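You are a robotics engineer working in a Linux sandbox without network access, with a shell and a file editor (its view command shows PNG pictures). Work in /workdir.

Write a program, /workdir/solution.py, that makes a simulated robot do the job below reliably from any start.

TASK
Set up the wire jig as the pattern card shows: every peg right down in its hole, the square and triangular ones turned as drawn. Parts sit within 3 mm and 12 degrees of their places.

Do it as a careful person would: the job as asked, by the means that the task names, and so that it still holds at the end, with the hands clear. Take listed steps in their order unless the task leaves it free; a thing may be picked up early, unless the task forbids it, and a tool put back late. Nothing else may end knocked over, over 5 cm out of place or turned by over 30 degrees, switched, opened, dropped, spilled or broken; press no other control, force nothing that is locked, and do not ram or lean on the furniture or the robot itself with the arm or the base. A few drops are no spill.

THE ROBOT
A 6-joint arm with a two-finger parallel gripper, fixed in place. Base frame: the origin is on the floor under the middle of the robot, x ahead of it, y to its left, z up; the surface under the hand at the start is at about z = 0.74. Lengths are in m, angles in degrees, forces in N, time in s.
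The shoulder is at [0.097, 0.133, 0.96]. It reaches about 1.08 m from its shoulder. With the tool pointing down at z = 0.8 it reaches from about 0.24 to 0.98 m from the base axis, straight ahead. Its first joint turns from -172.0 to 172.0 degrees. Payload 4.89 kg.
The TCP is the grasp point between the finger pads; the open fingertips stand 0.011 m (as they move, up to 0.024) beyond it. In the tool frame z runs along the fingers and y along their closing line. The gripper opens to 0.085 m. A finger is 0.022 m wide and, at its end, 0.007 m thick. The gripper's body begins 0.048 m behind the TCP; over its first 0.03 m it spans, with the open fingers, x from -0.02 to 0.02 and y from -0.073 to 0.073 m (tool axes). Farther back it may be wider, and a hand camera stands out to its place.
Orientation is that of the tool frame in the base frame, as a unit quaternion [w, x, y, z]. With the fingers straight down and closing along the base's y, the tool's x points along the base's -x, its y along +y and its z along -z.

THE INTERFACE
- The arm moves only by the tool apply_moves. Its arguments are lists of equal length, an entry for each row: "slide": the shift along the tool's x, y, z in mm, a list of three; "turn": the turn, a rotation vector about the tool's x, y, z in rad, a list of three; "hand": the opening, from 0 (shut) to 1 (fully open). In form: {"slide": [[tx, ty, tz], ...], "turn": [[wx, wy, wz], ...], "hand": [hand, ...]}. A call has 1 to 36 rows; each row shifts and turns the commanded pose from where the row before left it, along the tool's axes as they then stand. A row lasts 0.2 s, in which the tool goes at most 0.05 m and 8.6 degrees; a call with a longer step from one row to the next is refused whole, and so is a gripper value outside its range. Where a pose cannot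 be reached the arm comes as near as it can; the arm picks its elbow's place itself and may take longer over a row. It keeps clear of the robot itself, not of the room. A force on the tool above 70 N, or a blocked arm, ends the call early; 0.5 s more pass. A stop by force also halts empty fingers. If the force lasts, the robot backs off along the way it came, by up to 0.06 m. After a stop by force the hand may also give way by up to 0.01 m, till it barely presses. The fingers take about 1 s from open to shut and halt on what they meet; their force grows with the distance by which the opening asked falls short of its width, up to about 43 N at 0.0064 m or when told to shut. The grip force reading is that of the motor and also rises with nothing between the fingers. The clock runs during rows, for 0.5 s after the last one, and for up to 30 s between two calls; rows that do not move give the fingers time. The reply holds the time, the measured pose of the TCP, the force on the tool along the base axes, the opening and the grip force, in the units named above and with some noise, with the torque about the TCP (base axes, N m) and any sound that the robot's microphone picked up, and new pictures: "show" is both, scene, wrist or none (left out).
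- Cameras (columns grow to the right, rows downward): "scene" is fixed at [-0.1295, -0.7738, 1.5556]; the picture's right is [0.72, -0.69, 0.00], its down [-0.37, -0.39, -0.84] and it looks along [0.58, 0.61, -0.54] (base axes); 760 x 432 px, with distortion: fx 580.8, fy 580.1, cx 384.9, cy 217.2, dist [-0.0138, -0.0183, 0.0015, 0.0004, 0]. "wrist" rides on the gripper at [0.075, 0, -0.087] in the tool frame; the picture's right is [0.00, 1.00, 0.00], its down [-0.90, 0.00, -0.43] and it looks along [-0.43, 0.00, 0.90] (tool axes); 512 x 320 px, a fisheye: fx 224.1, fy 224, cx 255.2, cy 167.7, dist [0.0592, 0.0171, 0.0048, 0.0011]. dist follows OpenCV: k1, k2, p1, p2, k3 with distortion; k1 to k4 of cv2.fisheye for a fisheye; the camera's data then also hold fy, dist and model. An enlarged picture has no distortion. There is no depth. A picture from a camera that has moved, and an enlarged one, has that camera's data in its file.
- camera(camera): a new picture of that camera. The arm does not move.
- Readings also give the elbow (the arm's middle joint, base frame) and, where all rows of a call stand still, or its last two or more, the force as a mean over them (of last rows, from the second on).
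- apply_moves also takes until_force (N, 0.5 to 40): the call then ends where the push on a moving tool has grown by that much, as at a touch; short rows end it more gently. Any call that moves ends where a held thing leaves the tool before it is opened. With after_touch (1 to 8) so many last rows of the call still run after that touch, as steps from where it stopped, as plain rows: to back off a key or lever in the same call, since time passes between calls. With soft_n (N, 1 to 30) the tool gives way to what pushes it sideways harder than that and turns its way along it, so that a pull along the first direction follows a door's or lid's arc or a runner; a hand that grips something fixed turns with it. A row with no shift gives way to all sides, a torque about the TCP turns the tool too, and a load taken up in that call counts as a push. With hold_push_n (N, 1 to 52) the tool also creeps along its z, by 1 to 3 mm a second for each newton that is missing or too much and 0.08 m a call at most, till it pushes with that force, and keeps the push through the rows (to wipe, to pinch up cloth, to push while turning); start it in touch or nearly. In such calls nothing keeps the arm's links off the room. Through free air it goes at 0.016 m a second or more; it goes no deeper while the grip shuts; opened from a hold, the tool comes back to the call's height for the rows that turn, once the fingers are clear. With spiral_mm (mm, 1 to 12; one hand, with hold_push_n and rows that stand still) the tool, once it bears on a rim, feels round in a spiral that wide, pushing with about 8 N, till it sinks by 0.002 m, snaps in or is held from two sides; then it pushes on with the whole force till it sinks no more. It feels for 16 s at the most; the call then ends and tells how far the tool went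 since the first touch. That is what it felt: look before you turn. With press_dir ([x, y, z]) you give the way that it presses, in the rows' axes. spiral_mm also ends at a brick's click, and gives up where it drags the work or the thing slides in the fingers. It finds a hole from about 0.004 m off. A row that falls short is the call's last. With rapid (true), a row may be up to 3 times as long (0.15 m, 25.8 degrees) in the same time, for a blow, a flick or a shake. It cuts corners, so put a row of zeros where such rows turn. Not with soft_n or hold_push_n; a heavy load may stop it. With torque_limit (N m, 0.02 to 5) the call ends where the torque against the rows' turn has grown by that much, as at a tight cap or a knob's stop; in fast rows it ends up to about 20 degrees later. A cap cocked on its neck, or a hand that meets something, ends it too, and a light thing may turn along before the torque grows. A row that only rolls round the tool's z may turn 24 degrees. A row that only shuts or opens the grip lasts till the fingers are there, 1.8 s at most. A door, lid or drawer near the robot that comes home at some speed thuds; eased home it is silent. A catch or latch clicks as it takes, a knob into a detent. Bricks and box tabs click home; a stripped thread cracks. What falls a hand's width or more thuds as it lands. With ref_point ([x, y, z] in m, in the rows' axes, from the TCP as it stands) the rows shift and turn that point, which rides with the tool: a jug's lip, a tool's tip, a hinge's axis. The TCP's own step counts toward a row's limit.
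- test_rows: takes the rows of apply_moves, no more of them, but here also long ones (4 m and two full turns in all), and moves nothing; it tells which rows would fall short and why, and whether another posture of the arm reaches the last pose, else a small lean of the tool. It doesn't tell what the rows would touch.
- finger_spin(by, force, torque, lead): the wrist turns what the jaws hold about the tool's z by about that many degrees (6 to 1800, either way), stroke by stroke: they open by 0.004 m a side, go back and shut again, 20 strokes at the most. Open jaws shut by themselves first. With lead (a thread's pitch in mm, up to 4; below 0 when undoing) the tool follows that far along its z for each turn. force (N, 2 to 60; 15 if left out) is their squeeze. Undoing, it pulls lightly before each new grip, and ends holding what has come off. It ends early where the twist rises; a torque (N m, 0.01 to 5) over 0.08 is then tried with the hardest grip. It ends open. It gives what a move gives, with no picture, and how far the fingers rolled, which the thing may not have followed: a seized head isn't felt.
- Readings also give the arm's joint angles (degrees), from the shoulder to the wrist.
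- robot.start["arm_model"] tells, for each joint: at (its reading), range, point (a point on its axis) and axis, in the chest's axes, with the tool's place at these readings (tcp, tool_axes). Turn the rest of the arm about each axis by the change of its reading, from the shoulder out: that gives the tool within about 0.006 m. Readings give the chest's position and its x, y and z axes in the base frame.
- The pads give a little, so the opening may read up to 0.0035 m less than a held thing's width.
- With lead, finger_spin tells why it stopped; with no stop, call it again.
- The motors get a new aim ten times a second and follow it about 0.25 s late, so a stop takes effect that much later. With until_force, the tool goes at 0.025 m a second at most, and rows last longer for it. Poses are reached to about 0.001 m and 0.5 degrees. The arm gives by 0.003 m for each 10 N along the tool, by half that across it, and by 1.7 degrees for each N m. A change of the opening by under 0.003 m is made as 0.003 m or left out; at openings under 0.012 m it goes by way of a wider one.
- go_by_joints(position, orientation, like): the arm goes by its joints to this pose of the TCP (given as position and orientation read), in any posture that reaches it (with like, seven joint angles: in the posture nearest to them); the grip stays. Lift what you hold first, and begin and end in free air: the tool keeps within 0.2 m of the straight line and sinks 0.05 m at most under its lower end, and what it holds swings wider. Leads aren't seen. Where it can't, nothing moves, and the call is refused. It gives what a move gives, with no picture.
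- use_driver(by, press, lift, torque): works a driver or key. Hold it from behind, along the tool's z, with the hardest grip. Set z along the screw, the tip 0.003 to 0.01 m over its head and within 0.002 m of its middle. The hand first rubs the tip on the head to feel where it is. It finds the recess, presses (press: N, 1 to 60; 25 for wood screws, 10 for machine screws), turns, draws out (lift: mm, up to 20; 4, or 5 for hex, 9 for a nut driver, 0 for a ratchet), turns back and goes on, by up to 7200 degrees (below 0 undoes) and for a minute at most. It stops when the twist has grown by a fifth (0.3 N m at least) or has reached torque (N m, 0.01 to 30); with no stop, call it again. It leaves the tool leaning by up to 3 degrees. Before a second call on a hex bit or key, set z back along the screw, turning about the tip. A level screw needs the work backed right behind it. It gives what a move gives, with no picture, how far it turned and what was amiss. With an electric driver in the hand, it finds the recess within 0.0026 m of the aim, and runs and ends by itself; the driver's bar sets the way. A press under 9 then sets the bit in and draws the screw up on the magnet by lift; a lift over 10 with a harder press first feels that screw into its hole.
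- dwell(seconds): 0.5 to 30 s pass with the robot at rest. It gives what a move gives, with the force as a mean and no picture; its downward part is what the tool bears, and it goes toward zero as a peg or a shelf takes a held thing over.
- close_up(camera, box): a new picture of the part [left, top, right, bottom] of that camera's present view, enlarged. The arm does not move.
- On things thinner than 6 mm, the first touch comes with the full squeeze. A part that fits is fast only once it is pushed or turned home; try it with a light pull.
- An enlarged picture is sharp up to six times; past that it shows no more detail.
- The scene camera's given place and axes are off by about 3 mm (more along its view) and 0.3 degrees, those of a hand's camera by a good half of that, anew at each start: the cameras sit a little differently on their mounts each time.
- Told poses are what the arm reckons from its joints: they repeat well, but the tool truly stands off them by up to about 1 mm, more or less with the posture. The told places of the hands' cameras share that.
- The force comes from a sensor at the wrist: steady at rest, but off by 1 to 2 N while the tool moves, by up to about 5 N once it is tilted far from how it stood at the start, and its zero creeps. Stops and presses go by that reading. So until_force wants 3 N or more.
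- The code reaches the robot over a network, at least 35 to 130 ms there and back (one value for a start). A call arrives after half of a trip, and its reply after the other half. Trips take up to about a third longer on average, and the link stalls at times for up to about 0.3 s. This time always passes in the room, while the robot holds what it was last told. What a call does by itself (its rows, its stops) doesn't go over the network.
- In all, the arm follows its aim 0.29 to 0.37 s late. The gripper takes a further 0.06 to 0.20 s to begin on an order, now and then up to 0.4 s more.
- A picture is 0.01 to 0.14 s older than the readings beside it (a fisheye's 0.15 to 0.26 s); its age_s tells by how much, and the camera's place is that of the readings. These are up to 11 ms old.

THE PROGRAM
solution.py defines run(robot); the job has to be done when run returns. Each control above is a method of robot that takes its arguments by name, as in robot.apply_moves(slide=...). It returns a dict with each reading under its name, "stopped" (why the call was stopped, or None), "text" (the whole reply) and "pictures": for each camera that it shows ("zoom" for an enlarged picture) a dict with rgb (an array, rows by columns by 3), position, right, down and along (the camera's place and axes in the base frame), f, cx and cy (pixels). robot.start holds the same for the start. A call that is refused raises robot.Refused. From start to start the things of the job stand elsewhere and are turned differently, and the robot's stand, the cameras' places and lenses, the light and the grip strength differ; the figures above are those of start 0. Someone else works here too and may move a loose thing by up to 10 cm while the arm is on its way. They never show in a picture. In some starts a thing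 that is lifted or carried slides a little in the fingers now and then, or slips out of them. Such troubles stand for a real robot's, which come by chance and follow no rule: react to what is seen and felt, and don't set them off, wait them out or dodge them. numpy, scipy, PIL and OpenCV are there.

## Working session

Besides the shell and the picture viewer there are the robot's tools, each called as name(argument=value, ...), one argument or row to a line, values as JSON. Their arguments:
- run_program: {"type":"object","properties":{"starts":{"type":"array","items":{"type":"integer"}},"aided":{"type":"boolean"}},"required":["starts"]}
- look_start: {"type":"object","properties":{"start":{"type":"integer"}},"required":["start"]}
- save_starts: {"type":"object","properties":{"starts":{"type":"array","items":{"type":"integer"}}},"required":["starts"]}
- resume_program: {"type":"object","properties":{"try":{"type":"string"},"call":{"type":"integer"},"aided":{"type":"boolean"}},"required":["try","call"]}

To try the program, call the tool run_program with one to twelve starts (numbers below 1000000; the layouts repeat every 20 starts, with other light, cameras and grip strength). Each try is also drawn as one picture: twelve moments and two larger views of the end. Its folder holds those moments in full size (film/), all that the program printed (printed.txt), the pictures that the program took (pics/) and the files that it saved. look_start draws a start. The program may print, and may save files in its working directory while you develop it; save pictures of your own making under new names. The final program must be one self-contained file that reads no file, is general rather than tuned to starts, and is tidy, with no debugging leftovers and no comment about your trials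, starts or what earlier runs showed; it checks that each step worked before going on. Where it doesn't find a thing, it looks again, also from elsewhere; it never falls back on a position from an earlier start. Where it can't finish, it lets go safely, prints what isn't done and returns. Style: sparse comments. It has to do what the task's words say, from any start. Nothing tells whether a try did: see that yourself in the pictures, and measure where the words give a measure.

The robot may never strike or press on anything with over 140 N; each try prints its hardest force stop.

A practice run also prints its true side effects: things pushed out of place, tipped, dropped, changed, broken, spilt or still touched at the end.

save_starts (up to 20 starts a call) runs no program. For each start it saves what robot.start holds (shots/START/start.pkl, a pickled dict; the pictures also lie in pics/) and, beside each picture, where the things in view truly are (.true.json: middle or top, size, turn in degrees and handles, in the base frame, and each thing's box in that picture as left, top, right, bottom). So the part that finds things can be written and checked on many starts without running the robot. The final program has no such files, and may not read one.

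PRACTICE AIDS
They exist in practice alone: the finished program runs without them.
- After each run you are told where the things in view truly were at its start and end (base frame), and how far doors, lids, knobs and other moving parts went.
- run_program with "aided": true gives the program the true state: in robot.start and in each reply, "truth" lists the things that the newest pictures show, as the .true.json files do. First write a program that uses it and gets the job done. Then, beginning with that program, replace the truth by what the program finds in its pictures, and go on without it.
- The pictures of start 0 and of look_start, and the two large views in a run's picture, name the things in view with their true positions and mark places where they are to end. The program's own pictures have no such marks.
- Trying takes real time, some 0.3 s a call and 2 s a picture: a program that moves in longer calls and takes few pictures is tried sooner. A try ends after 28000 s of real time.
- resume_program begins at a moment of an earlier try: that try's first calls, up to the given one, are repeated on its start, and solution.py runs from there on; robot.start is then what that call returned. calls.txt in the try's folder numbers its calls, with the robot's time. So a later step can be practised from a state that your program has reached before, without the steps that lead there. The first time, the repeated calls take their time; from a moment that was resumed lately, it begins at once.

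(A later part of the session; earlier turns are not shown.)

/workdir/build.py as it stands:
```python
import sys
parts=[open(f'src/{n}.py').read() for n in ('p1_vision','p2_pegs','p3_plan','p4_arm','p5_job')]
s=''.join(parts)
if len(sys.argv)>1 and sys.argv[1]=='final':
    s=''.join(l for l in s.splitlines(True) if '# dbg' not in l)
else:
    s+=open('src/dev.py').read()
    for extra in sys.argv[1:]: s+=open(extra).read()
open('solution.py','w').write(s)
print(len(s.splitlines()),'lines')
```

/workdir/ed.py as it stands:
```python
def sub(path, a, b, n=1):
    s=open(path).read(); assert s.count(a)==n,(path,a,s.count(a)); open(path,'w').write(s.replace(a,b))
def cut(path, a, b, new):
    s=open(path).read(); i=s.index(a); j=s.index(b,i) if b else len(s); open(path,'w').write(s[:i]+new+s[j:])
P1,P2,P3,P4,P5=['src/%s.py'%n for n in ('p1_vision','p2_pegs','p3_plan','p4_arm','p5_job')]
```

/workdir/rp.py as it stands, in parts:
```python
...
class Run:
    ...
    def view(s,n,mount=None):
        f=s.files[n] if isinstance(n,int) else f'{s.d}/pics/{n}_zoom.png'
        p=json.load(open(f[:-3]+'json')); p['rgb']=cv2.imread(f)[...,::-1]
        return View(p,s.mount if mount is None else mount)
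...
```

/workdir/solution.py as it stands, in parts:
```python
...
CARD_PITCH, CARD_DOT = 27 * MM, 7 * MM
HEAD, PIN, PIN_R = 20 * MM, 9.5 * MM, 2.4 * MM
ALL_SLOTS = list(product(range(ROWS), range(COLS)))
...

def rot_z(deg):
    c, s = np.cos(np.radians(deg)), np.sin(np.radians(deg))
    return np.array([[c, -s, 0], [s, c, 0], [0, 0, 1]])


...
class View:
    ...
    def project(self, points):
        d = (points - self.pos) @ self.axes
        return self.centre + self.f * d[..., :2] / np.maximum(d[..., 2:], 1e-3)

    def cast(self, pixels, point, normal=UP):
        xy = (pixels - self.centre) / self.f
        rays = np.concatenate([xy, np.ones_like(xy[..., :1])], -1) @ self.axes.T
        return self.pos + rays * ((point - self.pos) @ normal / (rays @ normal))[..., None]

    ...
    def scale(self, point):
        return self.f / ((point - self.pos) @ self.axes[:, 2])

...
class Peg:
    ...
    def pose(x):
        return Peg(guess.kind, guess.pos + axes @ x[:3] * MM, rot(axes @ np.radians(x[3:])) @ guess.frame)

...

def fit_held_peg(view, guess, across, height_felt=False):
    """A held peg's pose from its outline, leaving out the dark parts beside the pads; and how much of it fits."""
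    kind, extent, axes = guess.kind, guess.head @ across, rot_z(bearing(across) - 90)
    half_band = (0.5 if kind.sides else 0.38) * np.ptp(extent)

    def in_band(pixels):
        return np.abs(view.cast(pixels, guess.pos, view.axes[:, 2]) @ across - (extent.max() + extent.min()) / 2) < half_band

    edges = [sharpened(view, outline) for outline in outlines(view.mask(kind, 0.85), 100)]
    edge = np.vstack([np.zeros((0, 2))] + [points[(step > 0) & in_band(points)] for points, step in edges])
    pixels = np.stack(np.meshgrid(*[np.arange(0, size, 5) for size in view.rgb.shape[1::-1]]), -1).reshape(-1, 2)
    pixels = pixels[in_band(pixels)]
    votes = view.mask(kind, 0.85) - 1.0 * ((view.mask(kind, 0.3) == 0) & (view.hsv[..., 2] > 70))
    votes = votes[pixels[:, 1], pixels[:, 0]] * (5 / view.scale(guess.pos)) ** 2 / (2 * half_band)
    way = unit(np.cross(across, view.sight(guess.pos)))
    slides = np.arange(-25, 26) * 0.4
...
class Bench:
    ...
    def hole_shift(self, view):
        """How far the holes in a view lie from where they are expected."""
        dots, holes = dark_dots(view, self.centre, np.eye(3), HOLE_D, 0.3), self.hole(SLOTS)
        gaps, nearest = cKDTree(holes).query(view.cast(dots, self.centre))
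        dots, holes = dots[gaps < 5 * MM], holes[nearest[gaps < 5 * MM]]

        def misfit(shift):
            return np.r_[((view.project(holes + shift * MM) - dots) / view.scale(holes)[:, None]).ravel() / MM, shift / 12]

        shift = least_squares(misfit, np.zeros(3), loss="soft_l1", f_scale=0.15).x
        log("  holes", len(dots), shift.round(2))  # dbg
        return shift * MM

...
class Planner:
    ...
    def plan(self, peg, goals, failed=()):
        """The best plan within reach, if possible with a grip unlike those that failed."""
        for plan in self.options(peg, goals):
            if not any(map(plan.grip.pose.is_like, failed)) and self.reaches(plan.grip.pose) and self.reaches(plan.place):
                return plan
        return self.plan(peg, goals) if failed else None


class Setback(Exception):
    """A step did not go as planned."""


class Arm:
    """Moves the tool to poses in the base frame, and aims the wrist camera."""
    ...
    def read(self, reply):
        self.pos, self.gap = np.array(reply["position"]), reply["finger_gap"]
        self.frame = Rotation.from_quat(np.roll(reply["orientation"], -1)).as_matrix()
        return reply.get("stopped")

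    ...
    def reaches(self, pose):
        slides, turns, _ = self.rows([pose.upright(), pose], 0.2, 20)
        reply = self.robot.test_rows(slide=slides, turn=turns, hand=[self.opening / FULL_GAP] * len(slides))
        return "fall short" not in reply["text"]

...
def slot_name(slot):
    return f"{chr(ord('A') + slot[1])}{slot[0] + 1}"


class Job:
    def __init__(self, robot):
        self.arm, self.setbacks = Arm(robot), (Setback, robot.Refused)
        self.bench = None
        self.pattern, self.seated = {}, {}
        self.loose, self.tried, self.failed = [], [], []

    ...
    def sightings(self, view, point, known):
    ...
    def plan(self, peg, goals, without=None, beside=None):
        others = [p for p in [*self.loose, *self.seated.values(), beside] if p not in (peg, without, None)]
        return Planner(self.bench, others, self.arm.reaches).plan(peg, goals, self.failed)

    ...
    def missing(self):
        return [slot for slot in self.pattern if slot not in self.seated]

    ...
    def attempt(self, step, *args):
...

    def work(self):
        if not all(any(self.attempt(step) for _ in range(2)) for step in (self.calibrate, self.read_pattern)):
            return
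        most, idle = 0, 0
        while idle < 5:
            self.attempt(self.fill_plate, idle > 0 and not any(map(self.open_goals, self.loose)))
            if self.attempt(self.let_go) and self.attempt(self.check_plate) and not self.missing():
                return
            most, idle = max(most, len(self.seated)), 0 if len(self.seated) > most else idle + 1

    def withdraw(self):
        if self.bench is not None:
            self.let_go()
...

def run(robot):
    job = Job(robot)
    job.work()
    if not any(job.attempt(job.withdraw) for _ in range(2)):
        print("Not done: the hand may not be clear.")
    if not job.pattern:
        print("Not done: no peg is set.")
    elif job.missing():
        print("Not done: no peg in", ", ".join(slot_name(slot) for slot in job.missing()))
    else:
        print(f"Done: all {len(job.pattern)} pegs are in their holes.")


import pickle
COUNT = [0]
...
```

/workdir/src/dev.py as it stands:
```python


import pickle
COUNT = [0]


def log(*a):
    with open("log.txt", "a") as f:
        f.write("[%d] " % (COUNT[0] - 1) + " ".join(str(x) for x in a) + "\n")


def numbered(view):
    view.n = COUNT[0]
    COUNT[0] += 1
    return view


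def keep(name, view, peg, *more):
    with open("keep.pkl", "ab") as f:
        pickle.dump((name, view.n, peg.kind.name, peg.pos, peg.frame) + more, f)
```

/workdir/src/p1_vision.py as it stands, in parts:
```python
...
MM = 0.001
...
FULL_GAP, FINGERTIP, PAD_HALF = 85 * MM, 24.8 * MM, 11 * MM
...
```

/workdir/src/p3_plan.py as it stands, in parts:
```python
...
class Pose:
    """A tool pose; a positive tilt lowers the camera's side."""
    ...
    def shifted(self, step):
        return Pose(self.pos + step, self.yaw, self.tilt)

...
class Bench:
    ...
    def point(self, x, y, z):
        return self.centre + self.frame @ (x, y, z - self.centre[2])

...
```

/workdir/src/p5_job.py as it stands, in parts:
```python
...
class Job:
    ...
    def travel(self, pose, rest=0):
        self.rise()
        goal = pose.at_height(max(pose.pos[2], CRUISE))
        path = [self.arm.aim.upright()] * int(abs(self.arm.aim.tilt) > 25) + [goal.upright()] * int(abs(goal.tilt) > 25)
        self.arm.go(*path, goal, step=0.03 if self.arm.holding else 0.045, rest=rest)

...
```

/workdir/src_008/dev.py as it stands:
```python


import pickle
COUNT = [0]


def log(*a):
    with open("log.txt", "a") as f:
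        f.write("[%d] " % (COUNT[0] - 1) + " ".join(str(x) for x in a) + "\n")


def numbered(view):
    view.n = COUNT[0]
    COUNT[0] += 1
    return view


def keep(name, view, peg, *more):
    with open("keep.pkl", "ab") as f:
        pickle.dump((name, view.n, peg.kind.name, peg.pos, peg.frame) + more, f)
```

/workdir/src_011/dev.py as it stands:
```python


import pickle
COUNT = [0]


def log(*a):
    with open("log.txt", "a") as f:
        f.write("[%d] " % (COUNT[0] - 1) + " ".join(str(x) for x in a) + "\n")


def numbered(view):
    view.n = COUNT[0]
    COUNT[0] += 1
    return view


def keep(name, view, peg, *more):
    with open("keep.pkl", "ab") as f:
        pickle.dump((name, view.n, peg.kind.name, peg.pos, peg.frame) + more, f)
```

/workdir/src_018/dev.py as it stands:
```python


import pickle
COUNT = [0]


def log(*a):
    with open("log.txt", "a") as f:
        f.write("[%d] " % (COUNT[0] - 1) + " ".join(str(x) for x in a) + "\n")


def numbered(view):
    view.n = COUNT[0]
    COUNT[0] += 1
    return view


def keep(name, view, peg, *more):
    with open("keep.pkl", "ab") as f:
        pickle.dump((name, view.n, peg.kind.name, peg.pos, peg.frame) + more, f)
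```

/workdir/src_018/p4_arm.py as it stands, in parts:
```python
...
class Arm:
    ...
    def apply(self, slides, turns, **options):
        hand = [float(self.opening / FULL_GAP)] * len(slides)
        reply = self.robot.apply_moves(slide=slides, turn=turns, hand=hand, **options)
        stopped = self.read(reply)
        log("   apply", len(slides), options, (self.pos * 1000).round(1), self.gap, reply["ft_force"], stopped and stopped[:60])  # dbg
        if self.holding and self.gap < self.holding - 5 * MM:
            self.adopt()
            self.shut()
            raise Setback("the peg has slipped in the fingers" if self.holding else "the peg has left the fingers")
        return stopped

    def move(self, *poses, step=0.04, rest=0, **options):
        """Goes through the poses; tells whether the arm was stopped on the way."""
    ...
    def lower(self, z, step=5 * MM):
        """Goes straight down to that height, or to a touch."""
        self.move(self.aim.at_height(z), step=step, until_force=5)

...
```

View /workdir/runs/021_start90/film.png

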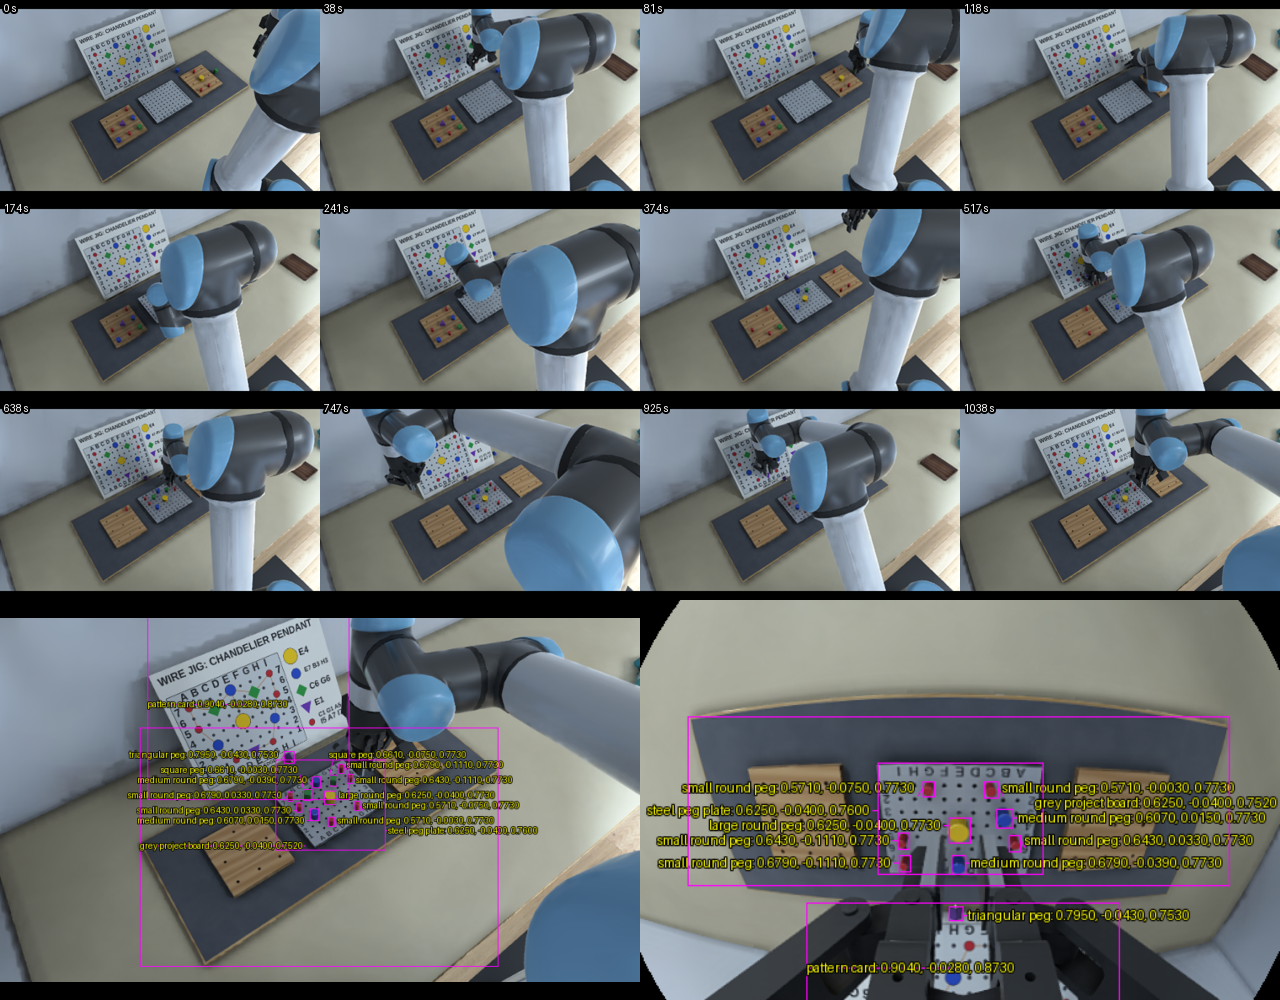

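```bash
cd /workdir && python3 - <<'EOF'
from ed import *
sub(P4, "self.gap < self.holding - 5 * MM:", "self.gap < max(self.holding - 5 * MM, MM):")
EOF
cat > x_shove.py <<'EOF'


SHOVED = []
_fetch = Job.fetch
def fetch(self, sighting):
    arm, bench = self.arm, self.bench
    if len(self.seated) == 4 and not SHOVED:
        SHOVED.append(1)
        g = np.random.default_rng(int(abs(arm.mount[0]) * 1e9) % 10 ** 6)
        start = Pose(bench.point(-0.1, g.uniform(-0.03, 0.03), bench.board_z + FINGERTIP + 0.004))
        arm.opening = 0.02
        self.travel(start)
        arm.lower(start.pos[2])
        arm.move(start.shifted(np.array([0.009 + g.uniform(0.008, 0.03), 0, 0])), step=0.003)
        arm.move(start, step=0.01)
        log("TEST SHOVE")
    _fetch(self, sighting)
Job.fetch = fetch
EOF
python3 build.py x_shove.py
```

```text
1340 lines
```

run_program(
  starts=[86,87],
)

```text
start 86: the program ran to its end; ended at 777 s after 515 calls; force stops 0; side effects: none; picture: runs/022_start86/film.png
truly, at the start (base frame, m): large round peg middle [0.675, -0.26, 0.769], turned -90.0 degrees; medium round peg middle [0.675, 0.13, 0.769], turned -90.0 degrees; medium round peg middle [0.792, -0.188, 0.767], turned -156.0 degrees; medium round peg middle [0.567, 0.217, 0.761], turned -91.0 degrees; square peg middle [0.62, 0.13, 0.769], turned -45.0 degrees; square peg middle [0.666, -0.385, 0.767], turned -49.0 degrees; triangular peg middle [0.672, 0.179, 0.769], turned -60.0 degrees; small round peg middle [0.631, -0.177, 0.767], turned -15.0 degrees; small round peg middle [0.73, 0.13, 0.769], turned -90.0 degrees; small round peg middle [0.62, -0.26, 0.769], turned -90.0 degrees; small round peg middle [0.62, 0.18, 0.769], turned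 -90.0 degrees; small round peg middle [0.73, -0.26, 0.769], turned -90.0 degrees; small round peg middle [0.675, 0.23, 0.769], turned -90.0 degrees
truly, at the end (base frame, m): large round peg middle [0.683, -0.039, 0.773], turned -89.0 degrees; medium round peg middle [0.666, -0.093, 0.773], turned -58.0 degrees; medium round peg middle [0.737, -0.039, 0.773], turned -155.0 degrees; medium round peg middle [0.665, 0.014, 0.773], turned 101.0 degrees; square peg middle [0.719, -0.003, 0.773], turned -90.0 degrees; square peg middle [0.719, -0.075, 0.773], turned 1.0 degrees; triangular peg middle [0.626, -0.039, 0.773], turned -90.0 degrees; small round peg middle [0.701, -0.111, 0.773], turned 77.0 degrees; small round peg middle [0.629, -0.004, 0.773], turned -176.0 degrees; small round peg middle [0.629, -0.075, 0.773], turned -60.0 degrees; small round peg middle [0.736, 0.033, 0.773], turned -90.0 degrees; small round peg middle [0.738, -0.111, 0.773], turned -89.0 degrees; small round peg middle [0.701, 0.033, 0.773], turned -90.0 degrees; steel peg plate middle [0.683, -0.039, 0.76], turned -90.0 degrees; grey project board middle [0.683, -0.039, 0.752], turned -90.0 degrees; pattern card middle [0.947, -0.04, 0.873], turned -90.0 degrees
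Setback: the peg did not go into E4
Setback: the peg has left the fingers
Done: all 13 pegs are in their holes.

start 87: the program ran to its end; ended at 927 s after 652 calls; force stops 0; side effects: none; picture: runs/022_start87/film.png
truly, at the start (base frame, m): large round peg middle [0.625, -0.26, 0.769], turned -90.0 degrees; medium round peg middle [0.625, 0.13, 0.769], turned -90.0 degrees; medium round peg middle [0.744, -0.209, 0.767], turned 16.0 degrees; medium round peg middle [0.57, 0.23, 0.769], turned -90.0 degrees; square peg middle [0.57, 0.13, 0.769], turned -45.0 degrees; square peg middle [0.621, -0.406, 0.767], turned 75.0 degrees; triangular peg middle [0.622, 0.179, 0.769], turned -60.0 degrees; small round peg middle [0.582, -0.162, 0.758], turned -2.0 degrees; small round peg middle [0.68, 0.13, 0.769], turned -90.0 degrees; small round peg middle [0.57, -0.26, 0.769], turned -90.0 degrees; small round peg middle [0.57, 0.18, 0.769], turned -90.0 degrees; small round peg middle [0.68, -0.26, 0.769], turned -90.0 degrees; small round peg middle [0.625, 0.23, 0.769], turned -90.0 degrees; steel peg plate middle [0.625, -0.04, 0.76], turned -90.0 degrees; grey project board middle [0.625, -0.04, 0.752], turned -90.0 degrees
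truly, at the end (base frame, m): large round peg middle [0.637, -0.039, 0.773], turned -100.0 degrees; medium round peg middle [0.691, -0.039, 0.773], turned -59.0 degrees; medium round peg middle [0.619, -0.093, 0.773], turned 16.0 degrees; medium round peg middle [0.619, 0.015, 0.773], turned 171.0 degrees; square peg middle [0.673, -0.003, 0.773], turned -89.0 degrees; square peg middle [0.673, -0.075, 0.773], turned 90.0 degrees; triangular peg middle [0.585, -0.043, 0.773], turned 30.0 degrees; small round peg middle [0.583, -0.004, 0.773], turned 58.0 degrees; small round peg middle [0.691, 0.033, 0.773], turned -90.0 degrees; small round peg middle [0.656, -0.111, 0.773], turned -90.0 degrees; small round peg middle [0.583, -0.075, 0.773], turned -22.0 degrees; small round peg middle [0.692, -0.111, 0.773], turned -89.0 degrees; small round peg middle [0.655, 0.033, 0.773], turned -90.0 degrees; steel peg plate middle [0.637, -0.039, 0.76], turned -90.0 degrees; grey project board middle [0.636, -0.039, 0.752], turned -90.0 degrees; pattern card middle [0.897, -0.04, 0.873], turned -90.0 degrees
Setback: the medium round peg could not be seated
Setback: the peg has left the fingers
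Done: all 13 pegs are in their holes.
```

```bash
cd /workdir && echo normal; grep -h "  holes " runs/018_*/log.txt runs/019_*/log.txt runs/020_*/log.txt runs/021_*/log.txt runs/01[5-7]*/log.txt | awk '{print $3}' | sort -n | uniq -c | head -8; echo shoved; grep -A200 "TEST SHOVE" runs/022_start87/log.txt | grep "  holes \|follow" | head -8 | cut -c1-80;  grep -h "plate holes\|follow" runs/022_*/log.txt | cut -c1-80; grep -h "plate holes" runs/019_*/log.txt runs/02*/log.txt | awk '{print $5}' | sort -n | uniq -c | head -5
```

```text
normal
      5 0
      4 1
      6 2
    176 3
    103 4
    103 5
     68 6
    143 7
shoved
[39]   holes 0 [0. 0. 0.]
[40]   holes 0 [0. 0. 0.]
[44]   holes 0 [0. 0. 0.]
[45]   holes 0 [0. 0. 0.]
[49]   holes 0 [0. 0. 0.]
[50]   holes 0 [0. 0. 0.]
[54]   holes 0 [0. 0. 0.]
[55]   holes 0 [0. 0. 0.]
[0] plate holes 65 63
[40] plate holes 71 59
[40] follow [8.01 0.61 0.  ] 0.42
[88] plate holes 64 49
[88] follow [-0.18 -0.36  0.  ] 0.01
[102] plate holes 61 48
[102] follow [0.13 0.1  0.  ] 0.01
[0] plate holes 75 63
[72] plate holes 67 56
[72] follow [12.21  0.81  0.  ] 0.34
[110] plate holes 64 51
[110] follow [ 0.15 -0.1   0.  ] 0.04
[131] plate holes 66 48
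[131] follow [ 0.08 -0.09  0.  ] -0.0
      4 48
      4 49
     21 50
     21 51
     10 52
```

```bash
cd /workdir && grep -B3 -A2 "  holes 0" runs/018_*/log.txt runs/019_*/log.txt runs/020_*/log.txt runs/021_*/log.txt runs/01[5-7]*/log.txt | grep -v apply | cut -c1-140 | head -30
```

```text
runs/015_start32/log.txt-[134]   in hand [-0.11  0.06 -0.11] pin -40.0 [78]
runs/015_start32/log.txt-[135]   in hand [-0.09  0.09 -0.1 ] pin -40.0 [82]
runs/015_start32/log.txt:[135]   holes 0 [0. 0. 0.]
runs/015_start32/log.txt-[135]   down [-0.36 -0.33  1.45]
--
runs/015_start35/log.txt-[89]   in hand [5.62 0.09 4.51] pin -40.1 [84]
runs/015_start35/log.txt:[89]   holes 0 [0. 0. 0.]
runs/015_start35/log.txt-[89]   down [-2.600e-01 -1.000e-02  1.222e+01]
--
runs/015_start35/log.txt-[91]   in hand [4.25 0.04 3.79] pin -40.1 [71]
runs/015_start35/log.txt:[91]   holes 0 [0. 0. 0.]
runs/015_start35/log.txt-[91]   down [ 0.15  0.   12.48]
--
runs/015_start35/log.txt-[93]   in hand [3.71 0.04 3.3 ] pin -40.1 [70]
runs/015_start35/log.txt:[93]   holes 0 [0. 0. 0.]
--
runs/015_start35/log.txt-[95]   in hand [4.33 0.1  4.29] pin -40.0 [69]
runs/015_start35/log.txt:[95]   holes 0 [0. 0. 0.]
```

```bash
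cd /workdir && python3 - <<'EOF'
from ed import *
sub(P4, '''

class Setback(Exception):
    """A step did not go as planned."""
''', "")
sub(P1, '''def rot_z(deg):''', '''class Setback(Exception):
    """A step did not go as planned."""


def rot_z(deg):''')
sub(P3, '''        dots, holes = dots[gaps < 5 * MM]''', '''        if len(dots) >= 3 and gaps.min() > 5 * MM:
            raise Setback("the plate's holes are not where they were")
        dots, holes = dots[gaps < 5 * MM]''')
sub(P5, '''        self.arm, self.setbacks = Arm(robot), (Setback, robot.Refused)
        self.bench = None
''', '''        self.arm, self.bench = Arm(robot), None
        self.setbacks = (Setback, robot.Refused, ArithmeticError, LookupError, ValueError, cv2.error)
''')
sub(P5, '''    def work(self):
        if not all(any(self.attempt(step) for _ in range(2)) for step in (self.calibrate, self.read_pattern)):
            return
''', '''    def work(self):
        """Works till the plate is seen to match the card, or till five rounds have brought no progress."""
        if not all(any(self.attempt(step) for _ in range(2)) for step in (self.calibrate, self.read_pattern)):
            return False
''')
sub(P5, '''not self.missing():
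                return
            most, idle = max(most, len(self.seated)), 0 if len(self.seated) > most else idle + 1
''', '''not self.missing():
                return True
            idle = 0 if len(self.seated) > most else idle + 1
            most = max(most, len(self.seated))
        return False
''')
cut(P5, "def run(robot):", None, '''def run(robot):
    job = Job(robot)
    done = job.work()
    if not any(job.attempt(job.withdraw) for _ in range(2)):
        print("Not done: the hand may not be clear.")
    if done:
        print(f"All {len(job.pattern)} pegs are in their holes.")
    elif not job.pattern:
        print("Not done: no peg is set.")
    elif job.missing():
        print("Not done: no peg in", ", ".join(slot_name(slot) for slot in job.missing()))
    else:
        print("Not done: the finished plate could not be checked.")
''')
EOF
python3 build.py final && python3 -m pyflakes solution.py; python3 -m py_compile solution.py; awk 'length>120{print NR": "$0}' solution.py; grep -n "log(\|keep(\|dbg\|numbered\|open(" solution.py
```

```text
1279 lines
383:         return np.abs(view.cast(pixels, guess.pos, view.axes[:, 2]) @ across - (extent.max() + extent.min()) / 2) < half_band
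470:         return np.linalg.norm(self.pos - other.pos) < 0.015 and np.hypot(self.yaw - other.yaw, self.tilt - other.tilt) < 20
541:             return np.r_[((view.project(holes + shift * MM) - dots) / view.scale(holes)[:, None]).ravel() / MM, shift / 12]
734:             for pose in sorted(poses.values(), key=lambda p: abs(abs(p.yaw) - best_yaw) + 0.1 * abs(p.yaw - grip.pose.yaw)):
781:             if not any(map(plan.grip.pose.is_like, failed)) and self.reaches(plan.grip.pose) and self.reaches(plan.place):
1031:             found += [(np.linalg.norm(s.pos - view.pos), s) for s, whole in self.sightings(view, point, self.seated.values())
176:        if (abs(np.log(2 * (radii.mean() + half_pixel) / diameter)) < spread
188:    seeds = [i for i in np.argsort(np.ptp(dist[:, 1:], axis=1)) if abs(np.log(dist[i, 1] / pitch)) < 0.4]
353:    colours = np.log(20 + view.sample(view.project(spots)))
568:        light = np.array([from_above(v, np.log(10 + v.hsv[..., 2]), self.board_z) for v in views])
python3.13: No module named pyflakes
```

```bash
cd /workdir && python3 - <<'EOF'
from ed import *
sub(P2 if "def fit_held_peg" in open(P2).read() else P1, '''    half_band = (0.5 if kind.sides else 0.38) * np.ptp(extent)

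    def in_band(pixels):
        return np.abs(view.cast(pixels, guess.pos, view.axes[:, 2]) @ across - (extent.max() + extent.min()) / 2) < half_band
''', '''    middle, half_band = (extent.max() + extent.min()) / 2, (0.5 if kind.sides else 0.38) * np.ptp(extent)

    def in_band(pixels):
        return np.abs(view.cast(pixels, guess.pos, view.axes[:, 2]) @ across - middle) < half_band
''')
sub(P3, '''        return np.linalg.norm(self.pos - other.pos) < 0.015 and np.hypot(self.yaw - other.yaw, self.tilt - other.tilt) < 20
''', '''        turn = np.hypot(self.yaw - other.yaw, self.tilt - other.tilt)
        return np.linalg.norm(self.pos - other.pos) < 0.015 and turn < 20
''')
sub(P3, '''            return np.r_[((view.project(holes + shift * MM) - dots) / view.scale(holes)[:, None]).ravel() / MM, shift / 12]
''', '''            errors = (view.project(holes + shift * MM) - dots) / view.scale(holes)[:, None]
            return np.r_[errors.ravel() / MM, shift / 12]
''')
sub(P3, '''            for pose in sorted(poses.values(), key=lambda p: abs(abs(p.yaw) - best_yaw) + 0.1 * abs(p.yaw - grip.pose.yaw)):
''', '''            for pose in sorted(poses.values(),
                               key=lambda p: abs(abs(p.yaw) - best_yaw) + 0.1 * abs(p.yaw - grip.pose.yaw)):
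''')
sub(P3, '''            if not any(map(plan.grip.pose.is_like, failed)) and self.reaches(plan.grip.pose) and self.reaches(plan.place):
''', '''            untried = not any(map(plan.grip.pose.is_like, failed))
            if untried and self.reaches(plan.grip.pose) and self.reaches(plan.place):
''')
sub(P5, '''            found += [(np.linalg.norm(s.pos - view.pos), s) for s, whole in self.sightings(view, point, self.seated.values())
''', '''            found += [(np.linalg.norm(s.pos - view.pos), s)
                      for s, whole in self.sightings(view, point, self.seated.values())
''')
EOF
python3 build.py final && python3 -m py_compile solution.py; awk 'length>120{print NR": "$0}' solution.py
python3 - <<'EOF'
import ast,re
src=open('/workdir/solution.py').read(); t=ast.parse(src)
names=[]
for n in ast.walk(t):
    if isinstance(n,(ast.FunctionDef,ast.ClassDef)): names.append(n.name)
    if isinstance(n,ast.alias): names.append(n.asname or n.name)
for n in t.body:
    if isinstance(n,ast.Assign):
        names+=[x.id for tg in n.targets for x in ast.walk(tg) if isinstance(x,ast.Name)]
print('unused globals/defs',[n for n in set(names) if len(re.findall(r'\b'+n+r'\b',src))<2])
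for f in ast.walk(t):
    if isinstance(f,ast.FunctionDef):
        st={x.id for x in ast.walk(f) if isinstance(x,ast.Name) and isinstance(x.ctx,ast.Store)}|{a.arg for a in f.args.args}
        ld={x.id for x in ast.walk(f) if isinstance(x,ast.Name) and isinstance(x.ctx,ast.Load)}
        if st-ld-{'_','self'}: print(f.name,st-ld-{'_','self'})
at={x.attr for x in ast.walk(t) if isinstance(x,ast.Attribute) and isinstance(x.ctx,ast.Store)}
al={x.attr for x in ast.walk(t) if isinstance(x,ast.Attribute) and isinstance(x.ctx,ast.Load)}
print('unused attrs',at-al)
import builtins
defined=set(names)|set(dir(builtins))|{x.id for x in ast.walk(t) if isinstance(x,ast.Name) and isinstance(x.ctx,ast.Store)}|{x.arg for x in ast.walk(t) if isinstance(x,ast.arg)}|{'setback'}
print('undefined',{x.id for x in ast.walk(t) if isinstance(x,ast.Name)}-defined)
EOF
grep -n "^\s*#" solution.py; grep -n -A8 "def apply" solution.py; grep -n -A4 "least_squares(misfit, np.r_\[guess" solution.py;  grep -n -A3 "shift = least_squares" solution.py; grep -n -A8 "if grip.height < 3" solution.py
```

```text
1284 lines
unused globals/defs ['PIN_R', 'run']
unused attrs set()
undefined set()
16:# Sizes of the parts.
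25:# Where the search for the plate begins, and a height at which the hand and a held peg pass over all pegs.
29:# The hand: pads in the tool frame, and the turns that keep camera and wrist clear of the table.
35:# How far a fit may shift (mm) and turn (degrees) a peg along the base axes.
597:# How much wider than the peg the fingers open, and how far the hand stays from other things.
835:    def apply(self, slides, turns, **options):
836-        hand = [float(self.opening / FULL_GAP)] * len(slides)
837-        reply = self.robot.apply_moves(slide=slides, turn=turns, hand=hand, **options)
838-        stopped = self.read(reply)
839-        if self.holding and self.gap < max(self.holding - 5 * MM, MM):
840-            self.adopt()
841-            self.shut()
842-            raise Setback("the peg has slipped in the fingers" if self.holding else "the peg has left the fingers")
843-        return stopped
439:    x = least_squares(misfit, np.r_[guess, 0, 0, 0, CARD_PITCH], x_scale="jac").x
440-    return x[:3], rot(x[3:6]) @ rot_y(-55)[:, 2]
441-
442-
443-class Sighting:
545:        shift = least_squares(misfit, np.zeros(3), loss="soft_l1", f_scale=0.15).x
546-        return shift * MM
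547-
548-    def settled(self, peg, view):
1116:        if grip.height < 3 * MM:
1117-            arm.lower(z + 4 * MM)
1118-            arm.lower(z - grip.height - 3 * MM, 1.5 * MM)
1119-            error = arm.pos[2] + grip.height - z
1120-            arm.go(arm.aim.shifted(UP * grip.height))
1121-        else:
1122-            arm.lower(z)
1123-            error = 0.0
1124-        if arm.pos[2] - z > 3 * MM:
```

```bash
cd /workdir && python3 - <<'EOF'
from ed import *
sub(P1, "HEAD, PIN, PIN_R = 20 * MM, 9.5 * MM, 2.4 * MM", "HEAD, PIN = 20 * MM, 9.5 * MM")
EOF
python3 build.py final && python3 -m py_compile solution.py && cp solution.py final_023.py && cp -r src src_023 && md5sum solution.py
```

```text
1284 lines
849e41d07970dac9f55e802de0af4fa5  solution.py
```

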